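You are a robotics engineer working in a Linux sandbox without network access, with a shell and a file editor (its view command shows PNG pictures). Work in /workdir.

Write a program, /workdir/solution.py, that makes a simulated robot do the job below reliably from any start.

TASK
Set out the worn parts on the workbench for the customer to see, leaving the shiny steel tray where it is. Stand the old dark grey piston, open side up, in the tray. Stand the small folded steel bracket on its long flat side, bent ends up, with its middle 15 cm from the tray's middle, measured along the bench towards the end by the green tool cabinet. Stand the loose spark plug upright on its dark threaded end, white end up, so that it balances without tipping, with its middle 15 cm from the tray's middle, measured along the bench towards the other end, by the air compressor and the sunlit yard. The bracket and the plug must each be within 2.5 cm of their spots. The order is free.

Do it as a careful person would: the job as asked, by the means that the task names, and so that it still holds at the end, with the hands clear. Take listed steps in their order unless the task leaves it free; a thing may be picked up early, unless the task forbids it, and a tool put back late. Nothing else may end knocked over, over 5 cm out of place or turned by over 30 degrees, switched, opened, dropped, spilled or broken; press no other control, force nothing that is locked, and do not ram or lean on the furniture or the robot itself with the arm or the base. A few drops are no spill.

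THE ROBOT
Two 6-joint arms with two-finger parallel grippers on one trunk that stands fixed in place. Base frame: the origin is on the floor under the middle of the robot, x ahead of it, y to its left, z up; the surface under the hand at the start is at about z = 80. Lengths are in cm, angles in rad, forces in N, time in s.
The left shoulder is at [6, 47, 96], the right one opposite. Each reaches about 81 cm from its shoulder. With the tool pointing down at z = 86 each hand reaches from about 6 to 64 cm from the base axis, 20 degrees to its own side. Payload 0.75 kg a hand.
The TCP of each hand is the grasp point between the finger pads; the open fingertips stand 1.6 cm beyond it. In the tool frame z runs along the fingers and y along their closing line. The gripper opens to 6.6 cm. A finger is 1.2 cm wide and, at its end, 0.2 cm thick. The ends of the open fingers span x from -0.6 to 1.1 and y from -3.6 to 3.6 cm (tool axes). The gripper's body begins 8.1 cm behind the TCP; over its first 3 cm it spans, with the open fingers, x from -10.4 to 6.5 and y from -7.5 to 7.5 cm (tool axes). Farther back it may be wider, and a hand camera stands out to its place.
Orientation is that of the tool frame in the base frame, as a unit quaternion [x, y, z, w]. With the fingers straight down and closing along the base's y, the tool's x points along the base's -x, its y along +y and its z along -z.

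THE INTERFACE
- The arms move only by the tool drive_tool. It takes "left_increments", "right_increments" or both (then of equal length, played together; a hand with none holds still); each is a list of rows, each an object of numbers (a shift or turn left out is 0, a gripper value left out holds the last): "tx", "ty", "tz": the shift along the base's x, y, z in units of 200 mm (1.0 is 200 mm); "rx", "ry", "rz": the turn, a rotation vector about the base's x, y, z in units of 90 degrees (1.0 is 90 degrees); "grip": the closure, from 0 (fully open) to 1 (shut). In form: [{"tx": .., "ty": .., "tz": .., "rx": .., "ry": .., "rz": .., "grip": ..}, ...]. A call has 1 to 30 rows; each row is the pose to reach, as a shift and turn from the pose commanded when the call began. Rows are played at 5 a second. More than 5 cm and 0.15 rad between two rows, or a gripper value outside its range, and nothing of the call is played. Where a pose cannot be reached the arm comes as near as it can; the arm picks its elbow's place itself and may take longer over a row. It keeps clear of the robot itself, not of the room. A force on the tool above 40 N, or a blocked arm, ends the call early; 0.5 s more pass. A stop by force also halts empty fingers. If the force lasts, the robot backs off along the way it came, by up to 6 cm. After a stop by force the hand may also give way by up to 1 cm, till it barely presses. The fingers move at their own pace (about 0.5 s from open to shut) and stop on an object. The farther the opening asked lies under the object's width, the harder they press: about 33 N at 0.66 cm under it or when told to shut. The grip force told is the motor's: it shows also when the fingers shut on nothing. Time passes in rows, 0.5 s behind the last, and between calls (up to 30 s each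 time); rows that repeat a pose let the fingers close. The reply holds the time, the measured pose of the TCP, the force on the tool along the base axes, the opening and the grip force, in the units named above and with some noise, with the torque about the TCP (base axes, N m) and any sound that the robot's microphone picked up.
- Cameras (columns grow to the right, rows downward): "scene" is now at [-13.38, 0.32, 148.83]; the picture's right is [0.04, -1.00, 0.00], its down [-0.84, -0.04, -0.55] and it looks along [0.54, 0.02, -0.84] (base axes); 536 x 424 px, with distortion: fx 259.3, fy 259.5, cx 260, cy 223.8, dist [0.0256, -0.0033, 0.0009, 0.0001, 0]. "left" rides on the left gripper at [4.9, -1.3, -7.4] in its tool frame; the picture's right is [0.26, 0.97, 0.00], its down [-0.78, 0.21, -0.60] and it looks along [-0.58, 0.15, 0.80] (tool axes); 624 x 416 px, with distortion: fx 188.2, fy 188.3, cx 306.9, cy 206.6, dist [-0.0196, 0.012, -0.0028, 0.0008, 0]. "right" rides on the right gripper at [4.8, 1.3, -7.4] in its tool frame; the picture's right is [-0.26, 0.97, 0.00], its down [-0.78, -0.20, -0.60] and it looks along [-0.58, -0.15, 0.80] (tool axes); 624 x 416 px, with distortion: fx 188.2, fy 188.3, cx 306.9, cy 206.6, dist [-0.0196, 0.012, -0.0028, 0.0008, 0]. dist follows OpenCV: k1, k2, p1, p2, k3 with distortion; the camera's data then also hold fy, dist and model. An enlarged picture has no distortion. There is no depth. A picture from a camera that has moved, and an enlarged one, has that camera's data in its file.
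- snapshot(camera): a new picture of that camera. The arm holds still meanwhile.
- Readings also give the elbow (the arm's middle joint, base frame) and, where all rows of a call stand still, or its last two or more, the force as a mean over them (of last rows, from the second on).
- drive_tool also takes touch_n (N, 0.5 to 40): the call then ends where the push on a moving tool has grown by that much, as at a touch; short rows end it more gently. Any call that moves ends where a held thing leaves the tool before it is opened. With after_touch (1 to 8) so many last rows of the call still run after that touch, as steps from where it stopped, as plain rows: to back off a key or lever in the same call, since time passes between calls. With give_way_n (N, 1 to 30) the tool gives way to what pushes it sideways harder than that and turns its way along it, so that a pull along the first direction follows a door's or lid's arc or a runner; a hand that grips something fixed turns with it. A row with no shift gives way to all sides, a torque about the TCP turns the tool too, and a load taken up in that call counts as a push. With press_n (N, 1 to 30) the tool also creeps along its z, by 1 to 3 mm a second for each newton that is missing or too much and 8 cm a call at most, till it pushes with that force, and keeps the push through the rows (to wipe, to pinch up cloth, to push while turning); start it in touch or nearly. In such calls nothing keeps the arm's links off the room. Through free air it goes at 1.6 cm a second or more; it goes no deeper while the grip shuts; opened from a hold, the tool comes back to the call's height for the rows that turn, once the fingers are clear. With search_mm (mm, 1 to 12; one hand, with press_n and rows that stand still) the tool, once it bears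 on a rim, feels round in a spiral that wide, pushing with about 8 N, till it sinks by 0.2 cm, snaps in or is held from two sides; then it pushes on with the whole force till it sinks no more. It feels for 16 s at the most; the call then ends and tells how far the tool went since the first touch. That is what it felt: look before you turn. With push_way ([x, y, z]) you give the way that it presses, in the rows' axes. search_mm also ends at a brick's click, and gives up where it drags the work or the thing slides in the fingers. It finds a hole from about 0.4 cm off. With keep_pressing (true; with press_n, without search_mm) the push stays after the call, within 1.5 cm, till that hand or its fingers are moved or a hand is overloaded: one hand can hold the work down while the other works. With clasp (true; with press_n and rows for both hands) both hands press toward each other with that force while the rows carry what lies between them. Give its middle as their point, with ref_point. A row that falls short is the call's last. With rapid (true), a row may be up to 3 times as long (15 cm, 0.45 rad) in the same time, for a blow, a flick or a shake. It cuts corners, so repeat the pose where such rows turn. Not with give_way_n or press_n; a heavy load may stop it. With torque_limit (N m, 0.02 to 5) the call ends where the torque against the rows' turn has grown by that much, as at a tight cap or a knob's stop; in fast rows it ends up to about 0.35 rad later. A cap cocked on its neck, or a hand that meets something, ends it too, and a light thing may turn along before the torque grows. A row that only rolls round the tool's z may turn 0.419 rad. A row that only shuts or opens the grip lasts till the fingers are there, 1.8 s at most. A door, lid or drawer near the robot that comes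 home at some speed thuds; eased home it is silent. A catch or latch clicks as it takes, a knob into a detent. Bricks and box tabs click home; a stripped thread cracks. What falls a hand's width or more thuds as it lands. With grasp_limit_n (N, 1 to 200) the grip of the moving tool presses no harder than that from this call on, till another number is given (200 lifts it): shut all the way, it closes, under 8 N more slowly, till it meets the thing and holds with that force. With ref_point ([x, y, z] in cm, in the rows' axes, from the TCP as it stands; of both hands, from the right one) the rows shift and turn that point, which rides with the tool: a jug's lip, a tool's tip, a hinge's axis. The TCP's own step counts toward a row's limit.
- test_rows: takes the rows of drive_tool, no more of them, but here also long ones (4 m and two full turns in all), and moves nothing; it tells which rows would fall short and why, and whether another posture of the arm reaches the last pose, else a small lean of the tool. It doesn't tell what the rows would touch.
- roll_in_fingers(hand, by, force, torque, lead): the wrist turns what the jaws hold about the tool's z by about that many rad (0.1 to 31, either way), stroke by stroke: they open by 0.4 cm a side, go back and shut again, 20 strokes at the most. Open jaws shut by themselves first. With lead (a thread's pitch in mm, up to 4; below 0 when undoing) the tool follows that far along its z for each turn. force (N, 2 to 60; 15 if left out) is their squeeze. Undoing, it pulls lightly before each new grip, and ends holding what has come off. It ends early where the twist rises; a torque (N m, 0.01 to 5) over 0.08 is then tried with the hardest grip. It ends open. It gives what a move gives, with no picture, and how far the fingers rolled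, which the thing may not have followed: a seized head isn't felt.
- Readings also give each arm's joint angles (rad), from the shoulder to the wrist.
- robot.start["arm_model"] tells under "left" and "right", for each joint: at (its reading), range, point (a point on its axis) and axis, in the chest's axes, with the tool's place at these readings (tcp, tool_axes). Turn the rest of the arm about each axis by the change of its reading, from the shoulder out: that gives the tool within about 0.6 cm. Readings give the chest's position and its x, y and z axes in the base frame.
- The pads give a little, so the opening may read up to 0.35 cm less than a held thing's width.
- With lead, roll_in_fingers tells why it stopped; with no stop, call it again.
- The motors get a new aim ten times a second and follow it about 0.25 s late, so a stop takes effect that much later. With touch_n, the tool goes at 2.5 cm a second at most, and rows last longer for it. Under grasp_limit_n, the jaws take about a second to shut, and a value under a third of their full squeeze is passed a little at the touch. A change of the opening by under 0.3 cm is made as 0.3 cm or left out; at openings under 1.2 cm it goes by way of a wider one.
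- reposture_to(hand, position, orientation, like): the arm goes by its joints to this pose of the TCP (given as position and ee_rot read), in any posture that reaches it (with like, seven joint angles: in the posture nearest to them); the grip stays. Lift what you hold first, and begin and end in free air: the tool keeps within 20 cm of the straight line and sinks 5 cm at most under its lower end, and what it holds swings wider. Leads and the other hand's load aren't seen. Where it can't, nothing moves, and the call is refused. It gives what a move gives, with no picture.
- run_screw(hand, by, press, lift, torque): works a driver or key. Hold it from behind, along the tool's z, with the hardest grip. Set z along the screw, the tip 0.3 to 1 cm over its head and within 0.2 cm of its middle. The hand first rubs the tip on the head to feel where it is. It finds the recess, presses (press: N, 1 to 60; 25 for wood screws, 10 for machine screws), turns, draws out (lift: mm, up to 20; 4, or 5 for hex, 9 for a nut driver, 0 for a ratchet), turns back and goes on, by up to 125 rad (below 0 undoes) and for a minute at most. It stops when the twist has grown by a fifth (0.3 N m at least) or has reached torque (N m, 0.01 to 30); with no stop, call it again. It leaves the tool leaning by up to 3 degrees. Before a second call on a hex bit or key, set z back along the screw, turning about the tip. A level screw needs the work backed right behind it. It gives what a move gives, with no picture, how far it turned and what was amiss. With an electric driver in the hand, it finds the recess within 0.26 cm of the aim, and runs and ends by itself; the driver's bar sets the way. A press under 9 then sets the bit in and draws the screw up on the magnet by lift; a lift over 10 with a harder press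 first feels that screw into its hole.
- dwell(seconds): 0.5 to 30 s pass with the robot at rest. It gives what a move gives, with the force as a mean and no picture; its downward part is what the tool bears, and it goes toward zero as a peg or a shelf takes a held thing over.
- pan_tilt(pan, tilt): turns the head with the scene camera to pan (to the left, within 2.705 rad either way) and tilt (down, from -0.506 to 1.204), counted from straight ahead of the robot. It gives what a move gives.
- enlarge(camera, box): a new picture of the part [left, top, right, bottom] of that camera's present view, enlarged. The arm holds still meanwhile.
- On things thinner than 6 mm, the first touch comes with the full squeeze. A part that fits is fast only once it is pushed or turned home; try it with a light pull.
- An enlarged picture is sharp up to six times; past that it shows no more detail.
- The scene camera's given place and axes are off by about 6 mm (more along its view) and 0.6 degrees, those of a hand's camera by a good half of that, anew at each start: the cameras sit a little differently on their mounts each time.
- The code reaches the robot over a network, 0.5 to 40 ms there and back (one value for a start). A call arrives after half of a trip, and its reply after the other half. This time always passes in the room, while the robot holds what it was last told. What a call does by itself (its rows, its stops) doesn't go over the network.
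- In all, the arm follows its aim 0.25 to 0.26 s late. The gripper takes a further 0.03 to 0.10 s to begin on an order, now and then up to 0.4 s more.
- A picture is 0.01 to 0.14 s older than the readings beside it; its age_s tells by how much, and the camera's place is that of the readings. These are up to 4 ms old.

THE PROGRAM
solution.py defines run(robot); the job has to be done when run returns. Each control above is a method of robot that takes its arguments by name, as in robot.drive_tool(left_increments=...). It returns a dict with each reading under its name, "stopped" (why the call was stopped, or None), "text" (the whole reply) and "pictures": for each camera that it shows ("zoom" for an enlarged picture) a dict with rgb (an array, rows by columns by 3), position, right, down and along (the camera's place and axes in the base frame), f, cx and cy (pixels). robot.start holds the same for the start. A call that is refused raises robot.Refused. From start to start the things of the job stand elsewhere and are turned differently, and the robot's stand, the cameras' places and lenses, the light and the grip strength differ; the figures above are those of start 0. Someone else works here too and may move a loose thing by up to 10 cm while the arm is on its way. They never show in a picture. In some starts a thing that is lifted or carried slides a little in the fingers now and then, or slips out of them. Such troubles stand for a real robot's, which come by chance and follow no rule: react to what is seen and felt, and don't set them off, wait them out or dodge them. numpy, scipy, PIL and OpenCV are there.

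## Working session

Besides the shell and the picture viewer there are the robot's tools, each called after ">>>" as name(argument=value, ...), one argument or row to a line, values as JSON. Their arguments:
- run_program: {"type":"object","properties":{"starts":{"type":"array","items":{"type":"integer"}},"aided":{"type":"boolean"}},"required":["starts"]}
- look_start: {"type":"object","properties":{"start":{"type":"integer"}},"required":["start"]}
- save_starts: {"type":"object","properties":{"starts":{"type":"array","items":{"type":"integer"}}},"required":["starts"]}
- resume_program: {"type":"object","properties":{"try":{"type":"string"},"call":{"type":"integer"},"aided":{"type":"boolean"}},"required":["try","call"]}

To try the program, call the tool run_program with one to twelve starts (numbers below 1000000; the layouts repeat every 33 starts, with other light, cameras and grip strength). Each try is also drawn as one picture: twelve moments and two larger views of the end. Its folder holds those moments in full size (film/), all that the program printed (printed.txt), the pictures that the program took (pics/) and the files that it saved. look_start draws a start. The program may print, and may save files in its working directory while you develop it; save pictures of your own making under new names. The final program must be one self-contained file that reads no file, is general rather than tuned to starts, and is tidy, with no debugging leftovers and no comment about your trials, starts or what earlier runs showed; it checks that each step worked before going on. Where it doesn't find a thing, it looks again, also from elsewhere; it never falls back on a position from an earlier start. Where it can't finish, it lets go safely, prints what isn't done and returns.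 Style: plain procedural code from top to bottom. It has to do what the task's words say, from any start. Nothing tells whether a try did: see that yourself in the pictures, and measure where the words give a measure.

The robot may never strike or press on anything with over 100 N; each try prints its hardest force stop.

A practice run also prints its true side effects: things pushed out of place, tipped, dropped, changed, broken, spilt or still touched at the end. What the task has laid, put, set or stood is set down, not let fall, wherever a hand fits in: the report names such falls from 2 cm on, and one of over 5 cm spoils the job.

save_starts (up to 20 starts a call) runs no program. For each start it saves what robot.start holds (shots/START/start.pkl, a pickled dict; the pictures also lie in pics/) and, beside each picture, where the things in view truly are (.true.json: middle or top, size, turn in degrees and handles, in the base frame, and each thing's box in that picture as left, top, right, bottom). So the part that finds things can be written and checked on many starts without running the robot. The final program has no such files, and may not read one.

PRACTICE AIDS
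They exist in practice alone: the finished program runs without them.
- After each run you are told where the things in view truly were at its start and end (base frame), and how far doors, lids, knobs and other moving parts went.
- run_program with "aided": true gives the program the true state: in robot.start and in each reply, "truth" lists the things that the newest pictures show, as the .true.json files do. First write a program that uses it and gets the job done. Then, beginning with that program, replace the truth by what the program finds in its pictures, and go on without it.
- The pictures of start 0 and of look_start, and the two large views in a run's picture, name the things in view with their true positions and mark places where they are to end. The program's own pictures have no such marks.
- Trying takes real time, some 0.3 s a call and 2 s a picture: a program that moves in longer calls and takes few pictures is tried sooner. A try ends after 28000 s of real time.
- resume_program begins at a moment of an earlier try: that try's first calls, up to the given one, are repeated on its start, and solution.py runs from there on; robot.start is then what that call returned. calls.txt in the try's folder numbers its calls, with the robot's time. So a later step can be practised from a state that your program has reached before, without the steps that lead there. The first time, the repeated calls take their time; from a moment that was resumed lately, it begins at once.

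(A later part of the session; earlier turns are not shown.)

View /workdir/pics/z.png

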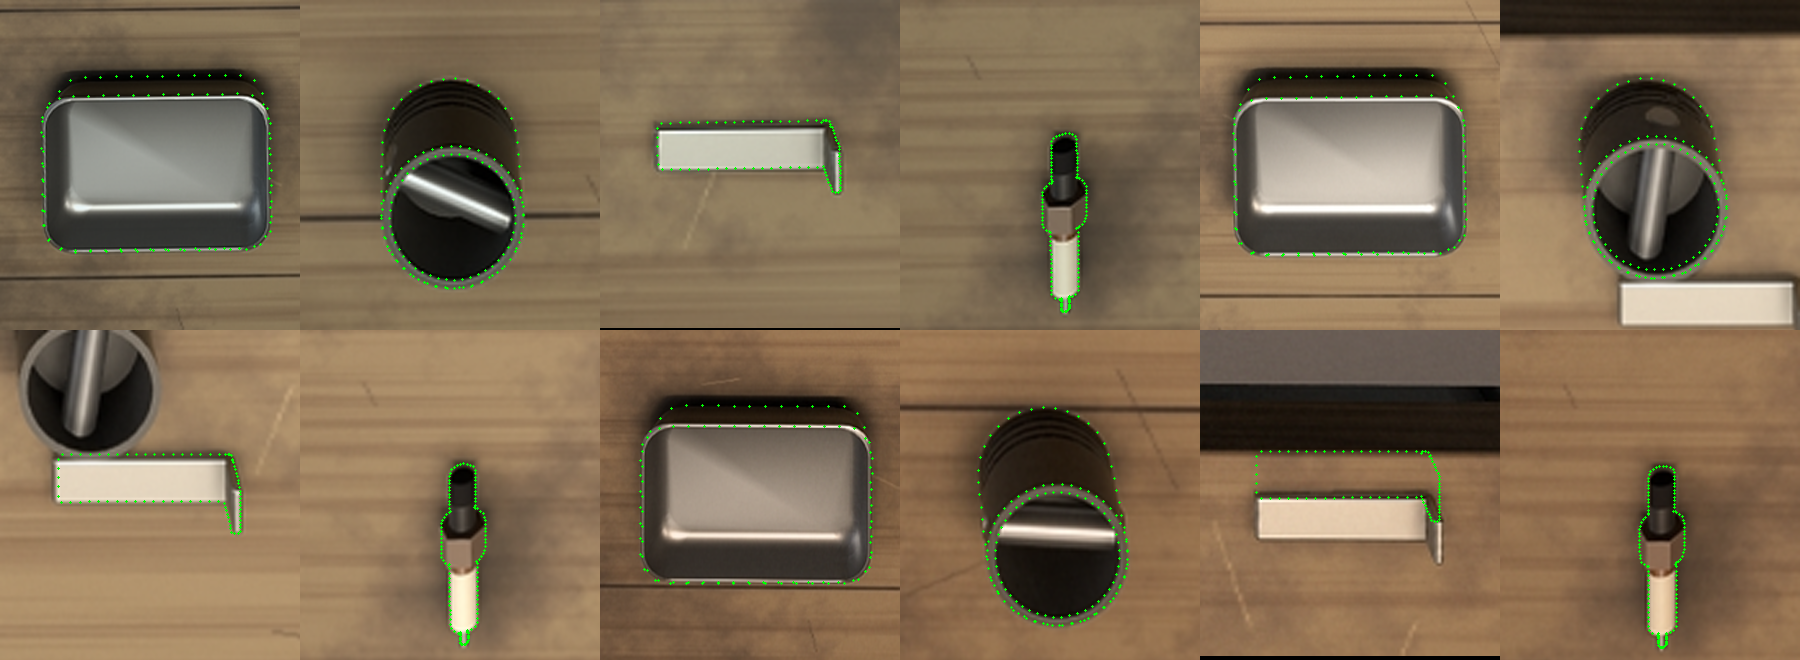

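```bash
cd /workdir && ls && cat src/a_head.py && cat src/b_see.py
```

```text
__pycache__
dev.py
kin.py
mont.py
pics
reg.py
runs
shots
show.py
solution.py
src
start0
summ.py
t_find.py
t_reg.py
"""Set out a piston, a bracket and a spark plug on the workbench.

The head camera maps the bench and finds the parts by their outlines. The arms' readings are too coarse for
such small parts, so each hand finds its true pose by matching the bench's grain and stains in its own
camera against that map. All lengths are in cm, in the frame of the map.
"""
import cv2
import numpy as np
from scipy.ndimage import map_coordinates
from scipy.optimize import least_squares, minimize
from scipy.spatial.transform import Rotation

BENCH = 80.0
UP = np.array([0.0, 0.0, 1.0])
CELL = 0.1                                  # size of a pixel of the map
MAP_CORNER = np.array([14.0, -54.0])
MAP_SIZE = (720, 1040)


class Setback(Exception):
    """A step did not work; the bench has to be looked at anew."""


# ---------------------------------------------------------------- geometry

def turn(axis, degrees):
    return Rotation.from_euler(axis, degrees, degrees=True).as_matrix()


def matrix(rotvec):
    return Rotation.from_rotvec(rotvec).as_matrix()


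def rotvec(rot):
    return Rotation.from_matrix(rot).as_rotvec()


def frame(position, rot=np.eye(3)):
    pose = np.eye(4)
    pose[:3, :3], pose[:3, 3] = rot, position
    return pose


def placed(pose, points):
    return np.asarray(points, float) @ pose[:3, :3].T + pose[:3, 3]


def nudged(pose, shift, spin=(0, 0, 0)):
    """The pose shifted, and turned about its own origin, along the base's axes."""
    return frame(pose[:3, 3] + shift, matrix(spin) @ pose[:3, :3])


def ring(radius, z, half_x=0.0, half_y=0.0):
    """A level circle, or a rectangle with round corners."""
    angle = (np.arange(24) + 0.5) * np.pi / 12
    c, s = np.cos(angle), np.sin(angle)
    return np.c_[radius * c + half_x * np.sign(c), radius * s + half_y * np.sign(s), np.full(24, z)]


def rod(radius, low, high):
    return np.vstack([ring(radius, low), ring(radius, high)])


def block(xs, ys, zs):
    return np.array([[x, y, z] for x in xs for y in ys for z in zs], float)


# ---------------------------------------------------------------- the things
# Each has its origin in the middle of the side that it is to stand on, z up. "solids" are convex pieces,
# "rims" further edges that show from above, "tones" points that look lighter (+1) or darker (-1) than wood.
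# "rests" gives, for each way it can lie, its pose over a point of the bench and the step in which to try yaws.

THINGS = {
    "tray": dict(
        solids=[np.vstack([ring(2.0, 2.5, 3.5, 6.0), ring(1.6, 0.2, 3.2, 5.7)])],
        rims=[ring(1.9, 2.5, 3.5, 6.0)], tones=[],
        rests={"upright": (frame([0, 0, 0]), 6)}),
    "piston": dict(
        solids=[rod(2.6, 0, 3.6)], rims=[ring(2.6, 3.6), ring(2.3, 3.6)],
        tones=[(x, y, 1.8, -1) for x, y, _ in ring(2.0, 0)[::3]],
        rests={"upright": (frame([0, 0, 0]), 360), "lying": (frame([-1.8, 0, 2.6], turn("y", 90)), 12)}),
    "bracket": dict(
        solids=[block((-3.35, 3.35), (-0.85, 0.85), (0.05, 0.25)), block((3.05, 3.35), (-0.85, 0.85), (0.05, 1.9))],
        rims=[], tones=[],
        rests={"upright": (frame([0, 0, 0]), 6)}),
    "plug": dict(
        solids=[rod(0.5, 0, 1.95), rod(0.85, 1.95, 3.05), rod(0.535, 3.05, 5.85), rod(0.15, 5.85, 6.6)], rims=[],
        tones=[(0, 0, 0.2, -1), (0, 0, 0.6, -1), (0, 0, 4.4, 1), (0, 0, 5.3, 1)],
        rests={"upright": (frame([0, 0, 0]), 360), "lying": (frame([-3.3, 0, 0.8], turn("y", 90)), 6)}),
}


def resting(name, rest, x, y, yaw, floor=BENCH):
    return frame([x, y, floor], turn("z", yaw)) @ THINGS[name]["rests"][rest][0]


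# ---------------------------------------------------------------- pictures

def as_view(picture):
    axes = Rotation.from_matrix(np.c_[picture["right"], picture["down"], picture["along"]]).as_matrix()
    return dict(rgb=picture["rgb"].astype(np.float32), pose=frame(picture["position"], axes),
                f=np.array([picture["f"], picture.get("fy", picture["f"])]),
                centre=np.array([picture["cx"], picture["cy"]]), dist=picture.get("dist", np.zeros(5)))


def project(view, points):
    local = (np.asarray(points, float) - view["pose"][:3, 3]) @ view["pose"][:3, :3]
    x, y = (np.clip(local[..., i] / np.maximum(local[..., 2], 1e-3), -4, 4) for i in (0, 1))
    k1, k2, p1, p2, k3 = view["dist"]
    r = np.minimum(x * x + y * y, 4.5)
    bent = [x * k + 2 * p1 * x * y + p2 * (r + 2 * x * x), y * k + p1 * (r + 2 * y * y) + 2 * p2 * x * y]
    return view["centre"] + view["f"] * np.stack(bent, -1)


def blur(image, sigma):
    return cv2.GaussianBlur(image, (0, 0), sigma)


def shrink(mask, width):
    return cv2.erode(mask.astype(np.uint8), np.ones((width, width))) > 0


def map_points():
    cells = np.moveaxis(np.indices(MAP_SIZE), 0, -1)
    return np.dstack([MAP_CORNER + CELL * cells, np.full(MAP_SIZE, BENCH)])


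def flatten(view, points):
    """The picture laid out over these points of the bench, and where it covers them."""
    pixel = project(view, points).astype(np.float32)
    seen = np.all((pixel > 1) & (pixel < np.array(view["rgb"].shape[1::-1]) - 2), axis=-1)
    return cv2.remap(view["rgb"], pixel, None, cv2.INTER_LINEAR), seen


def wood_mask(rgb, seen):
    """Where a flattened picture shows bare wood, and the wood's log brightness."""
    colour = np.log(blur(rgb, 1.0) + 6)
    warmth, light = colour[..., 0] - colour[..., 2], colour.mean(2)
    sample = seen & (warmth >= np.percentile(warmth[seen], 75))
    level = np.median(light[sample])
    return seen & (warmth > 0.45 * np.median(warmth[sample])) & (light > level - 0.9) & (light < level + 0.5), level


def texture(rgb, mask):
    """The wood's fine pattern, free of shading, with the long grain toned down."""
    weight = mask.astype(np.float32)

    def mean(image, sigma):
        return blur(image * weight, sigma) / (blur(weight, sigma) + 1e-3)

    light = np.log(rgb.mean(2) + 6)
    fine = mean(light, 1.2) - mean(light, 7)
    fine -= 0.6 * cv2.GaussianBlur(fine * weight, (0, 1), 15) / (cv2.GaussianBlur(weight, (0, 1), 15) + 1e-3)
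    return np.clip(fine / np.sqrt(mean(fine * fine, 10) + 2e-5), -2.5, 2.5) * weight


def join_map(tiles):
    """One view of the bench, as if from the head camera's place straight down."""
    points, total, weights = map_points(), 0, 0
    for tile in tiles:
        rgb, seen = flatten(tile, points)
        weight = cv2.distanceTransform(np.pad(seen, 1).astype(np.uint8), cv2.DIST_L2, 3)[1:-1, 1:-1, None]
        total, weights = total + rgb * weight, weights + weight
    rgb = total / np.maximum(weights, 1e-6)
    wood, level = wood_mask(rgb, weights[..., 0] > 0)
    eye = tiles[0]["pose"][:3, 3]
    return dict(rgb=rgb, pose=frame(eye, [[0, 1, 0], [1, 0, 0], [0, 0, -1]]), f=np.full(2, (eye[2] - BENCH) / CELL),
                centre=(eye[:2] - MAP_CORNER)[::-1] / CELL, dist=np.zeros(5),
                wood=wood, level=level, texture=texture(rgb, shrink(wood, 5)))


# ---------------------------------------------------------------- finding things by their outlines

def edge_field(view, sigma):
    """Per pixel the edge's direction (as a doubled angle), long where the edge is clear, and the brightness."""
    colour = blur(np.log(view["rgb"] + 12), 0.8)
    gx, gy = (cv2.Sobel(colour, cv2.CV_32F, i, 1 - i, scale=1 / 8) for i in (1, 0))
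    norm = (gx * gx + gy * gy).sum(2) + 0.08 ** 2
    tone = np.tanh(2.5 * (np.log(view["rgb"] + 6).mean(2) - view["level"]))
    return [blur(a, sigma) for a in ((gx * gx - gy * gy).sum(2) / norm, 2 * (gx * gy).sum(2) / norm, tone)]


def outline(view, name, pose, count=48):
    """Pixels along a thing's outline and rims, their doubled normals, and their shares of the whole length."""
    thing = THINGS[name]
    faces_eye = (view["pose"][:3, 3] - placed(pose, [0, 0, thing["solids"][0][:, 2].max()])) @ pose[:3, 2] > 0
    shapes = thing["solids"] + (thing["rims"] if faces_eye else [])
    hulls = [cv2.convexHull(project(view, placed(pose, s)).astype(np.float32))[:, 0].astype(float) for s in shapes]
    sides = [np.roll(hull, -1, 0) - hull + 1e-9 for hull in hulls]
    lengths = [np.linalg.norm(side, axis=1) for side in sides]
    normals = [side[:, ::-1] * [1, -1] / length[:, None] for side, length in zip(sides, lengths)]
    pixels, doubled, shares = [], [], []
    for i, (hull, side, length, normal) in enumerate(zip(hulls, sides, lengths, normals)):
        ends = np.cumsum(length)
        way = (np.arange(count) + 0.5) * ends[-1] / count
        k = np.searchsorted(ends, way)
        pixel = hull[k] + side[k] * (1 - (ends[k] - way) / length[k])[:, None]
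        share = np.full(count, ends[-1])
        for j in range(len(thing["solids"])):
            if j != i < len(thing["solids"]):
                outside = (pixel @ normals[j].T - (hulls[j] * normals[j]).sum(1)).max(1)
                share *= np.clip(outside + 0.7, 0, 1)
        pixels.append(pixel)
        doubled.append(np.c_[normal[k, 0] ** 2 - normal[k, 1] ** 2, 2 * normal[k, 0] * normal[k, 1]])
        shares.append(share)
    shares = np.concatenate(shares)
    return np.vstack(pixels), np.vstack(doubled), shares / (shares.sum() + 1e-9)


def likeness(view, field, name, pose, shifts=np.zeros((1, 2)), order=1):
    """How well the picture shows the thing in this pose (up to 1), for each shift in pixels."""
    def read(image, pixels):
        return map_coordinates(image, (pixels + shifts[:, None]).T[::-1], order=order).T

    pixels, doubled, shares = outline(view, name, pose)
    pixels, doubled, shares = (a[shares > 0] for a in (pixels, doubled, shares))
    score = (read(field[0], pixels) * doubled[:, 0] + read(field[1], pixels) * doubled[:, 1]) @ shares
    tones = np.array(THINGS[name]["tones"])
    if len(tones):
        score = 0.75 * score + 0.25 * read(field[2], project(view, placed(pose, tones[:, :3]))) @ tones[:, 3] / len(tones)
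    return score


def fit(views, name, pose_of, steps, sigmas=(2.5, 1.0)):
    """The numbers for pose_of under which the views show the thing best, and the likeness in each view."""
    x = np.zeros(len(steps))
    for sigma in sigmas:
        fields = [edge_field(view, sigma) for view in views]

        def scores(x):
            return [likeness(view, field, name, pose_of(x))[0] for view, field in zip(views, fields)]

        simplex = np.vstack([x, x + np.diag(steps) * sigma / 2.5])
        x = minimize(lambda x: -sum(scores(x)), x, method="Nelder-Mead",
                     options=dict(initial_simplex=simplex, xatol=0.02, fatol=1e-3, maxfev=80 * len(x))).x
    return x, scores(x)


def cut_out(view, pose, size):
    """The part of a view around a pose."""
    corners = project(view, pose[:3, 3] + block(*[(-size, size)] * 2, (0, size / 2)))
    limit = np.array(view["rgb"].shape[1::-1])
    low = np.clip(corners.min(0), 0, limit - 8).astype(int)
    high = np.clip(corners.max(0), low + 8, limit).astype(int)
    return dict(view, rgb=view["rgb"][low[1]:high[1], low[0]:high[0]], centre=view["centre"] - low)


def refine(view, name, guess, sigmas=(2.5, 1.0)):
    """A sighting (rest, place, floor) brought into line with the view."""
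    def pose_of(x):
        return resting(name, guess["rest"], *(guess["place"] + x), guess["floor"])

    x, (score,) = fit([cut_out(view, pose_of(np.zeros(3)), 11)], name, pose_of, [0.3, 0.3, 4], sigmas)
    return dict(guess, place=guess["place"] + x, pose=pose_of(x), score=score)


def odd_spots(bench_map):
    """Points on a coarse grid near which the bench shows something that is not wood."""
    _, labels, stats, _ = cv2.connectedComponentsWithStats(bench_map["wood"].astype(np.uint8))
    wood = np.isin(labels, 1 + np.flatnonzero(stats[1:, 4] > 0.1 * stats[1:, 4].max()))
    top = cv2.fillConvexPoly(np.zeros(MAP_SIZE, np.uint8), cv2.convexHull(cv2.findNonZero(wood.astype(np.uint8))), 1)
    odd = shrink(shrink(top, 9) & ~bench_map["wood"], 3)
    near = cv2.dilate(odd.astype(np.uint8), np.ones((55, 55)))
    spots = map_points()[20::40, 20::40][near[20::40, 20::40] > 0]
    return [s for s in spots if min(np.linalg.norm(s - shoulder) for shoulder in SHOULDER.values()) < 78]


def search(bench_map, field, name, spots, floor_at):
    """The best sighting of a thing near any of the spots."""
    shifts = np.mgrid[-21:22:3, -21:22:3].reshape(2, -1).T
    guesses = []
    for x, y, _ in spots:
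        for rest, (_, step) in THINGS[name]["rests"].items():
            yaws = range(0, 180 if name == "tray" else 360, step)
            floor = floor_at(x, y)
            scores = np.array([likeness(bench_map, field, name, resting(name, rest, x, y, yaw, floor), shifts, 0)
                               for yaw in yaws])
            for i in {scores.max(1).argmax(), (scores.max(1).argmax() + len(yaws) // 2) % len(yaws)}:
                place = np.r_[[x, y] + CELL * shifts[scores[i].argmax(), ::-1], yaws[i]]
                guesses.append(dict(rest=rest, place=place, floor=floor_at(*place[:2]), score=scores[i].max()))
    best = sorted(guesses, key=lambda guess: -guess["score"])[:6]
    return sorted((refine(bench_map, name, guess) for guess in best), key=lambda guess: -guess["score"])
```

```bash
cd /workdir && cat reg.py && cat kin.py && cat dev.py && cat t_find.py && cat solution.py
```

```text
import numpy as np, cv2
from scipy.spatial.transform import Rotation as Rot
from scipy.optimize import least_squares
BENCH=80.
def view(pic):
    return dict(rgb=pic['rgb'],pos=np.array(pic['position'],float),R=Rot.from_matrix(np.c_[pic['right'],pic['down'],pic['along']]).as_matrix(),
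                f=pic['f'],fy=pic.get('fy',pic['f']),cx=pic['cx'],cy=pic['cy'],dist=np.array(pic.get('dist',np.zeros(5))))
def project(v,X):
    c=(np.asarray(X,float)-v['pos'])@v['R']; z=np.maximum(c[...,2],1e-3)
    x=np.clip(c[...,0]/z,-3,3); y=np.clip(c[...,1]/z,-3,3); k1,k2,p1,p2,k3=v['dist']; r=np.minimum(x*x+y*y,4.5)
    return np.stack([v['cx']+v['f']*(x*k+2*p1*x*y+p2*(r+2*x*x)),v['cy']+v['fy']*(y*k+p1*(r+2*y*y)+2*p2*x*y)],-1)
def grid(x0,x1,y0,y1,res,z=BENCH):
    x,y=np.meshgrid(np.arange(x0,x1,res),np.arange(y0,y1,res),indexing='ij')
    return np.stack([x,y,np.full_like(x,z)],-1)
def warp(v,G,img=None):
    img=v['rgb'] if img is None else img
    uv=project(v,G).astype(np.float32); h,w=img.shape[:2]
    ok=(uv[...,0]>1)&(uv[...,0]<w-2)&(uv[...,1]>1)&(uv[...,1]<h-2)
    return cv2.remap(img.astype(np.float32),uv[...,0],uv[...,1],cv2.INTER_LINEAR),ok

CELL=0.1
AREA=grid(16,84,-52,46,CELL)
def blur(a,s): return cv2.GaussianBlur(a,(0,0),s)
def wood(rgb):
    """pixels that look like the bench"""
    c=np.log(blur(rgb.astype(np.float32),1.0)+6); warm=c[...,0]-c[...,2]; g=c.mean(2)
    top=np.percentile(warm,75); sel=warm>top; level=np.median(g[sel]); top=np.median(warm[sel])
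    return (warm>0.45*top)&(g>level-0.9)&(g<level+0.5)
def texture(rgb,ok,fine=1.2,wide=7):
    w=ok.astype(np.float32); g=np.log(rgb.mean(2)+6)
    mean=lambda a,s:blur(a*w,s)/(blur(w,s)+1e-3)
    t=mean(g,fine)-mean(g,wide)
    along=cv2.GaussianBlur(t*w,(0,1),15)/(cv2.GaussianBlur(w,(0,1),15)+1e-3)
    t=t-0.6*along
    return np.clip(t/np.sqrt(mean(t*t,10)+2e-5),-2.5,2.5)*w
def make_map(views):
    acc=0;ws=0
    for v in views:
        im,ok=warp(v,AREA); w=cv2.distanceTransform(np.pad(ok,1).astype(np.uint8),cv2.DIST_L2,3)[1:-1,1:-1,None]; acc=acc+im*w; ws=ws+w
    rgb=acc/np.maximum(ws,1e-6); ok=cv2.erode(wood(rgb).astype(np.uint8),np.ones((5,5)))>0
    return rgb,texture(rgb,ok)
def moved(v,x,pivot):
    Q=Rot.from_rotvec(x[3:]).as_matrix()
    return dict(v,R=Q@v['R'],pos=pivot+Q@(v['pos']-pivot)+x[:3])
def matches(v,mask,tex,reach,half=20,stride=14):
    c=((v['pos'][:2]-AREA[0,0,:2])/CELL).astype(int); n=380
    a0,b0=max(c[0]-n,0),max(c[1]-n,0); G=AREA[a0:c[0]+n,b0:c[1]+n]; T=tex[a0:c[0]+n,b0:c[1]+n]
    im,ok=warp(v,G); ok&=warp(v,G,mask)[0]>0.99
    d=np.linalg.norm(G-v['pos'],axis=2); foot=d*d/(v['pos'][2]-BENCH)/v['f']
    ok&=(foot<0.45)&((G-v['pos'])@v['R'][:,2]>0.3*d)
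    t=texture(im,ok); fill=cv2.blur(ok.astype(np.float32),(2*half+1,)*2); T=np.pad(T,reach); out=[]
    for i in range(half,len(G)-half,stride):
        for j in range(half,G.shape[1]-half,stride):
            if fill[i,j]<0.6: continue
            p=t[i-half:i+half+1,j-half:j+half+1]; W=T[i-half:i+half+1+2*reach,j-half:j+half+1+2*reach]
            s=cv2.matchTemplate(W,p,cv2.TM_CCORR)/(np.sum(p*p)+1e-6)
            a,b=np.unravel_index(s.argmax(),s.shape)
            if 0<a<2*reach and 0<b<2*reach and s[a,b]>0.3:
                sub=lambda m:0.5*(m[0]-m[2])/(m[0]-2*m[1]+m[2])
                out.append(np.r_[G[i,j],G[i,j]+CELL*np.array([a-reach+sub(s[a-1:a+2,b]),b-reach+sub(s[a,b-1:b+2]),0]),s[a,b]])
    return np.array(out).reshape(-1,7)
def register(v,tex,pivot,x0=None,verbose=False):
    mask=cv2.erode(wood(v['rgb']).astype(np.uint8),np.ones((5,5))).astype(np.float32)
    x=np.zeros(6) if x0 is None else x0.copy(); prior=np.array([.7,.7,.7,.06,.06,.06]); rng=np.random.default_rng(0)
    for reach in (40,12,5):
        w=moved(v,x,pivot); m=matches(w,mask,tex,reach)
        if len(m)<10: return None,0,0
        rays=(m[:,:3]-w['pos'])@w['R']
        def miss(x,i=slice(None)):
            u=moved(v,x,pivot); d=rays[i]@u['R'].T
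            return (u['pos']+d*((BENCH-u['pos'][2])/np.minimum(d[:,2],-1e-3))[:,None]-m[i,3:6])[:,:2]
        if reach==40:
            e=miss(x); J=np.stack([(miss(x+d)-e)/1e-4 for d in np.eye(6)*1e-4],2); best=0; xb=x
            for _ in range(300):
                i=rng.choice(len(m),3,replace=False); A=J[i].reshape(-1,6)/0.15
                dx=np.linalg.solve(A.T@A+np.diag(prior**-2),-A.T@e[i].ravel()/0.15)
                n=np.sum(np.linalg.norm(miss(x+dx),axis=1)<0.4)
                if n>best: best,xb=n,x+dx
            x=xb
        s=0.2 if reach==40 else 0.1
        for _ in range(8):
            e=miss(x); J=np.stack([(miss(x+d)-e)/1e-4 for d in np.eye(6)*1e-4],2)
            wt=1/(1+(e*e).sum(1)/(2*s)**2)/s/2; A=(J*wt[:,None,None]).reshape(-1,6); H=A.T@A+np.diag(prior**-2)
            x=x-np.linalg.solve(H,A.T@(e*wt[:,None]).ravel()+x/prior**2)
        e=np.linalg.norm(miss(x),axis=1)
        if verbose: print('   ',reach,len(m),(e<0.2).sum(),np.median(e).round(3),x[:3].round(2),np.degrees(x[3:]).round(2))
    return x,(int((e<0.15).sum()),len(m),round(float(np.median(m[:,6])),2)),np.sqrt(np.diag(np.linalg.inv(H)))
import numpy as np
from scipy.spatial.transform import Rotation as Rot
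SH={'left':np.array([6.,47,96]),'right':np.array([6.,-47,96])}
SG={'left':np.array([-1,1,1,-1,1,-1.]),'right':np.ones(6)}
def Rz(a): c,s=np.cos(a),np.sin(a); return np.array([[c,-s,0],[s,c,0],[0,0,1.]])
def Ry(a): c,s=np.cos(a),np.sin(a); return np.array([[c,0,s],[0,1.,0],[-s,0,c]])
def ori(yaw=0,lean=0): return Rz(np.radians(yaw))@Ry(np.pi-np.radians(lean))
def fk(h,q):
    A=Rz(q[0])@Ry(q[1]); B=A@Ry(q[2]); R=B@Rz(q[3])@Ry(q[4])@Rz(q[5])
    return SH[h]+A@[6,0,30]+30*B[:,2]+20*R[:,2],R
def ik(h,p,R):
    W=np.array(p)-20*R[:,2]-SH[h]; d=np.linalg.norm(W); a=np.hypot(6,30)
    if d>60.4: return None
    hd=np.arctan2(W[1],W[0]); e=np.arcsin(W[2]/d)
    al=np.arccos((a*a+d*d-900)/(2*a*d)); be=np.arccos((900+d*d-a*a)/(60*d))
    q2=np.pi/2-e-al-np.arctan2(6,30); q23=np.pi/2-e+be
    M=(Rz(hd)@Ry(q23)).T@R
    return np.array([hd,q2,q23-q2,np.arctan2(M[1,2],M[0,2]),np.arccos(np.clip(M[2,2],-1,1)),np.arctan2(M[2,1],-M[2,0])])
def joints(r,h): return np.delete(r[h+'_joint angles'],2)*SG[h]
def jac(h,q):
    p,R=fk(h,q); J=np.zeros((6,6))
    for j in range(6):
        d=np.zeros(6); d[j]=1e-5; p2,R2=fk(h,q+d); J[:3,j]=(p2-p)/1e-5/100; J[3:,j]=Rot.from_matrix(R2@R.T).as_rotvec()/1e-5
    return J
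import numpy as np, cv2, pickle
from scipy.spatial.transform import Rotation as Rot
DOWN=np.diag([-1.,1,-1])
def ori(yaw=0,lean=0):
    # lean>0: fingers point forward (away), yaw about z
    return (Rot.from_euler('z',yaw,degrees=True)*Rot.from_euler('y',-lean,degrees=True)).as_matrix()@DOWN
class Rig:
    def __init__(s,robot):
        s.r=robot; s.last=robot.start; s.log=[]
        s.cmd={h:(np.array(robot.start[h+'_position']),Rot.from_quat(robot.start[h+'_ee_rot']).as_matrix()) for h in('left','right')}
    def rows(s,h,p,R,grip=None,step=4,turn=0.12,hold=0):
        p0,R0=s.cmd[h]; d=np.array(p)-p0; w=Rot.from_matrix(R@R0.T).as_rotvec()
        n=int(max(1,np.ceil(np.linalg.norm(d)/step),np.ceil(np.linalg.norm(w)/turn)))
        out=[]
        for i in list(range(1,n+1))+[n]*hold:
            t=d*i/n/20; r=w*i/n/(np.pi/2)
            row=dict(tx=t[0],ty=t[1],tz=t[2],rx=r[0],ry=r[1],rz=r[2])
            if grip is not None: row['grip']=grip
            out.append({k:float(v) for k,v in row.items()})
        return out
    def go(s,h,p,R=None,grip=None,step=4,turn=0.12,hold=0,**kw):
        if R is None: R=s.cmd[h][1]
        rows=s.rows(h,p,R,grip,step,turn,hold)
        r=s.r.drive_tool(**{h+'_increments':rows},**kw)
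        s.cmd[h]=(np.array(p,float),R); s.last=r
        e=np.array(r[h+'_position'])-p; a=np.degrees(Rot.from_matrix(Rot.from_quat(r[h+'_ee_rot']).as_matrix()@R.T).as_rotvec())
        print(h,'t',r['time'],'cmd',np.round(p,2),'err',e.round(2),'rot',a.round(1),'F',r[h+'_contact_force'],'w',r[h+'_grip_width'],r[h+'_grip_force'],r['stopped'],list(r['pictures']))
        return r
    def snap(s,cam,tag=''):
        r=s.r.snapshot(camera=cam); s.log.append((tag,cam,r,s.last)); return r
    def zoom(s,cam,box,tag=''):
        r=s.r.enlarge(camera=cam,box=[int(b) for b in box]); s.log.append((tag,'zoom',r,s.last)); return r
    def save(s):
        pickle.dump((s.r.start,s.log),open('log.pkl','wb'))
def proj(p,X):
    d=np.array(X)-p['position']; z=d@p['along']
    return p['cx']+p['f']*(d@p['right'])/z, p['cy']+p['f']*(d@p['down'])/z
def fk(m,q):
    R=np.eye(3); t=np.zeros(3)
    for j in range(7):
        if j==2: continue
        a=np.array(m['axis'][j]); a/=np.linalg.norm(a); p=np.array(m['point'][j])
        Rj=Rot.from_rotvec(a*(q[j]-m['at'][j])).as_matrix()
        t=t+R@(p-Rj@p); R=R@Rj
    return R@np.array(m['tcp'])+t+[0,0,96], R@np.array(m['tool_axes']).T
def ik(m,p,R,q0):
    from scipy.optimize import least_squares
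    def f(x):
        q=np.insert(x,2,0); P,Q=fk(m,q)
        return np.r_[P-p,20*Rot.from_matrix(Q@R.T).as_rotvec()]
    s=least_squares(f,np.delete(q0,2)); return np.insert(s.x,2,0),s.cost
import pickle,sys,time,glob
src=open('src/a_head.py').read()+open('src/b_see.py').read(); exec(src)
SHOULDER={'left':np.array([6.,47,96]),'right':np.array([6.,-47,96])}
from mont import mont
np.set_printoptions(precision=2,suppress=True,linewidth=190)
N={'tray':'parts tray','piston':'old piston','bracket':'steel bracket','plug':'old spark plug'}
ims=[]
for d in sys.argv[1:]:
    st,log=pickle.load(open(d+'/log.pkl','rb')); tr=pickle.load(open(d+'/moves.pkl','rb'))[1]
    t=time.time(); M=join_map([as_view(r['pictures']['zoom']) for tag,cam,r,last in log if tag=='map'])
    spots=odd_spots(M); F=edge_field(M,2.0); out=f'{d[5:]} n{len(spots)}'
    for n in N:
        c=search(M,F,n,spots,lambda x,y:BENCH); b=c[0]
        others=[g['score'] for g in c if np.linalg.norm(g['place'][:2]-b['place'][:2])>1 or (n in('bracket','plug') and abs((g['place'][2]-b['place'][2]+180)%360-180)>20) or g['rest']!=b['rest']]
        out+=f" | {n} {b['rest'][0]} {b['place'][:2]-tr[N[n]]['centre'][:2]} {b['place'][2]:.0f} s{b['score']:.2f}/{max(others+[0]):.2f}"
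        v=cut_out(M,b['pose'],10 if n=='tray' else 5.5); k=300/v['rgb'].shape[1]; im=cv2.resize(v['rgb'][...,::-1].astype(np.uint8),None,fx=k,fy=k,interpolation=cv2.INTER_CUBIC)
        p,_,s=outline(v,n,b['pose'])
        for q in p[s>0]: cv2.circle(im,tuple(((q+0.5)*k-0.5).round().astype(int).tolist()),1,(0,255,0),-1)
        c=np.zeros((330,300,3),np.uint8); c[:min(330,len(im))]=im[:330,:300]; ims.append(c)
    print(out,round(time.time()-t,1))
cv2.imwrite('pics/z.png',mont(ims[:12],6))
import sys; sys.path.insert(0,'/workdir')
from dev import Rig, proj, pickle
from kin import *
import reg
def run(robot):
    g=Rig(robot)
    tr={t['name']:t for t in robot.start['truth']}
    g.go('left',[22,42,108],ori(-20)); g.go('right',[22,-42,108],ori(20))
    g.last=robot.pan_tilt(pan=0,tilt=0.88)
    r=g.snap('scene','wide'); p=r['pictures']['scene']; k=p['f']/260
    tr.update({t['name']:t for t in r['truth']})
    for x,ys in ((30,(-24,2,28)),(48,(-28,0,28)),(68,(-30,0,30))):
        for y in ys:
            u,v=proj(p,[x,y,80]); g.zoom('scene',[u-60*k,v-47*k,u+60*k,v+47*k],'map')
    P,B,S,T=[np.array(tr[n]['centre']) for n in('old piston','steel bracket','old spark plug','parts tray')]
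    for n,X in zip(('piston','bracket','plug','tray'),(P,B,S,T)):
        u,v=proj(p,X); g.zoom('scene',[u-44,v-35,u+44,v+35],n)
    def zoomat(h,X,w,tag):
        v=reg.view(g.snap(h,tag)['pictures'][h]); u,vv=reg.project(v,X); u=np.clip(u,w,623-w); vv=np.clip(vv,w*2/3,415-w*2/3)
        g.zoom(h,[u-w,vv-w*2/3,u+w,vv+w*2/3],tag+'_z')
    for h,X,yaw,tag in(('right',S,0,'hplug'),('left',B,-90,'hbracket')):
        g.go(h,X+[0,0,16],ori(yaw,0)); g.go(h,X+[0,0,7],ori(yaw,0),hold=2); zoomat(h,X,90,tag)
        if h=='right':
            g.go(h,X+[0,0,7],ori(90,0),hold=2); zoomat(h,X,90,tag)
        g.go(h,[32,-28 if h=='right' else 28,95],ori(0,0),hold=2)
        for gr in(0,0.3,0.6,1):
            g.go(h,g.cmd[h][0],grip=gr,hold=5); g.zoom(h,[207,110,414,248],'tips%g'%gr)
        g.go(h,[22,-42 if h=='right' else 42,108],ori(0),grip=0)
    g.save(); pickle.dump((None,tr),open('moves.pkl','wb'))
```

```bash
cd /workdir && cat t_reg.py mont.py show.py summ.py; ls runs | head -50; ls runs/007_start1 runs/007_start1/pics | head -60; cat shots/0/pics/*scene*.true.json | head -c 2500
```

```text
import pickle,sys,time
from reg import *
import kin
np.set_printoptions(precision=2,suppress=True,linewidth=190)
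for d in sys.argv[1:]:
    st,log=pickle.load(open(d+'/log.pkl','rb'))
    rgb,tex=make_map([view(r['pictures']['zoom']) for tag,cam,r,last in log if tag=='map'])
    cv2.imwrite('pics/z.png',np.hstack([rgb[::-1,::-1,::-1],(128+50*tex)[::-1,::-1,None].repeat(3,2)]).astype(np.uint8))
    res=[]
    for tag,cam,r,last in log:
        if cam in('left','right'):
            t=time.time(); v=view(r['pictures'][cam]); p=np.array(last[cam+'_position']); R=Rot.from_quat(last[cam+'_ee_rot']).as_matrix()
            x,n,sd=register(v,tex,p)
            if x is None: print(tag,'fail'); continue
            res.append((tag,cam,kin.joints(last,cam),x,n,sd))
            print(cam[0],tag,x[:3],np.degrees(x[3:]),'tool',R.T@x[:3],np.degrees(R.T@x[3:]),n,'sd',sd[:3].max().round(2),np.degrees(sd[3:]).max().round(2),round(time.time()-t,1))
    pickle.dump(res,open(d+'/reg.pkl','wb'))
import pickle,cv2,numpy as np,sys
def mont(ims,cols):
    h,w=ims[0].shape[:2]
    while len(ims)%cols: ims.append(np.zeros_like(ims[0]))
    return np.vstack([np.hstack(ims[i:i+cols]) for i in range(0,len(ims),cols)])
if __name__=='__main__':
  for name,rng in (('a',range(0,12)),('b',range(12,24)),('c',range(24,33))):
    ims=[]
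    for s in rng:
        d=pickle.load(open(f'shots/{s}/start.pkl','rb'))
        im=d['pictures']['scene']['rgb'][30:300,:,::-1].copy()
        cv2.putText(im,str(s),(5,20),0,0.7,(0,255,0),2)
        ims.append(im)
    cv2.imwrite(f'pics/m_{name}.png',mont(ims,3))
import cv2,glob,sys,numpy as np
from mont import mont
# show.py out cols w files...
out,cols,w=sys.argv[1],int(sys.argv[2]),int(sys.argv[3])
ims=[]
for f in sys.argv[4:]:
    im=cv2.imread(f); h=int(w*0.7); s=min(w/im.shape[1],h/im.shape[0]); im=cv2.resize(im,None,fx=s,fy=s,interpolation=cv2.INTER_AREA if s<1 else cv2.INTER_CUBIC)
    c=np.zeros((h,w,3),np.uint8); c[:im.shape[0],:im.shape[1]]=im[:h,:w]
    cv2.putText(c,f.split('/')[-1][:-4],(5,18),0,0.6,(0,255,0),2); ims.append(c)
cv2.imwrite(out,mont(ims,cols))
import json,pickle,glob
for s in range(33):
    try: t=json.load(open(f'shots/{s}/pics/000_scene.true.json'))
    except: continue
    d={x['name']:x for x in t['things']}
    print(s, ' | '.join(f"{n}:{d[n].get('centre',d[n].get('top'))} {d[n].get('size')} y{d[n].get('yaw')} t{d[n].get('tilt')}" for n in ['old piston','steel bracket','old spark plug','parts tray','workbench'] if n in d), [n for n in d if n not in ['old piston','steel bracket','old spark plug','parts tray','workbench','bolt dish','right bench drawer','left bench drawer']])
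s=pickle.load(open('shots/0/start.pkl','rb'))
for k,v in s.items():
    if k=='pictures':
        for c in v: print(c,{a:(b if a!='rgb' else b.shape) for a,b in v[c].items()})
    else: print(k,v)
003_start0
004_start0
005_start0
006_start0
006_start18
006_start28
006_start3
006_start6
006_start7
007_start1
007_start10
007_start11
007_start13
007_start14
007_start17
007_start19
007_start2
007_start22
007_start4
007_start5
007_start8
runs/007_start1:
calls.txt
film
film.png
log.pkl
moves.pkl
pics
printed.txt
solution.py

runs/007_start1/pics:
000_left.json
000_left.png
000_right.json
000_right.png
000_scene.json
000_scene.png
005_scene.json
005_scene.png
006_zoom.json
006_zoom.png
007_zoom.json
007_zoom.png
008_zoom.json
008_zoom.png
009_zoom.json
009_zoom.png
010_zoom.json
010_zoom.png
011_zoom.json
011_zoom.png
012_zoom.json
012_zoom.png
013_zoom.json
013_zoom.png
014_zoom.json
014_zoom.png
015_zoom.json
015_zoom.png
016_zoom.json
016_zoom.png
017_zoom.json
017_zoom.png
018_zoom.json
018_zoom.png
021_right.json
021_right.png
022_zoom.json
022_zoom.png
025_right.json
025_right.png
026_zoom.json
026_zoom.png
030_zoom.json
030_zoom.png
032_zoom.json
032_zoom.png
034_zoom.json
034_zoom.png
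037_zoom.json
{"time_s": 0.0, "things": [{"name": "old piston", "centre": [38.7, 0.6, 81.8], "size": [5.3, 5.2, 3.6], "yaw": 66.0, "tilt": 0, "foot_top_z": [80.0, 83.6], "box": [253, 195, 269, 215]}, {"name": "bolt dish", "top": [51.2, -12.9, 80.4], "size": [14.2, 9.2], "yaw": -90.0}, {"name": "steel bracket", "centre": [27.9, 10.2, 81.0], "size": [7.0, 1.8, 2.0], "yaw": -90.0, "tilt": 0, "foot_top_z": [80.0, 82.0], "box": [217, 230, 241, 238]}, {"name": "workbench", "top": [73.0, 12.5, 80.0], "size": [140.0, 50.0], "yaw": -90.0}, {"name": "old spark plug", "centre": [36.4, -18.0, 80.8], "size": [1.8, 1.6, 6.6], "yaw": -90.0, "tilt": 90, "foot_top_z": [79.6, 82.0], "box": [316, 205, 322, 224]}, {"name": "parts tray", "centre": [51.2, -12.9, 81.2], "size": [16.0, 11.0, 2.5], "yaw": -90.0, "tilt": 0, "foot_top_z": [80.0, 82.5], "box": [278, 165, 326, 191]}, {"name": "right bench drawer", "centre": [38.9, -12.5, 67.0], "handles": [[20.7, -12.5, 69.0]], "moves": "slides", "axis": [-1.0, 0.0, 0.0], "now": 0.0, "shut_open": [0.0, 34.0], "box": [223, 259, 377, 265]}, {"name": "left bench drawer", "centre": [38.9, 40.5, 67.0], "handles": [[20.7, 40.5, 69.0]], "moves": "slides", "axis": [-1.0, 0.0, 0.0], "now": 0.0, "shut_open": [0.0, 34.0], "box": [63, 254, 219, 261]}]}
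```

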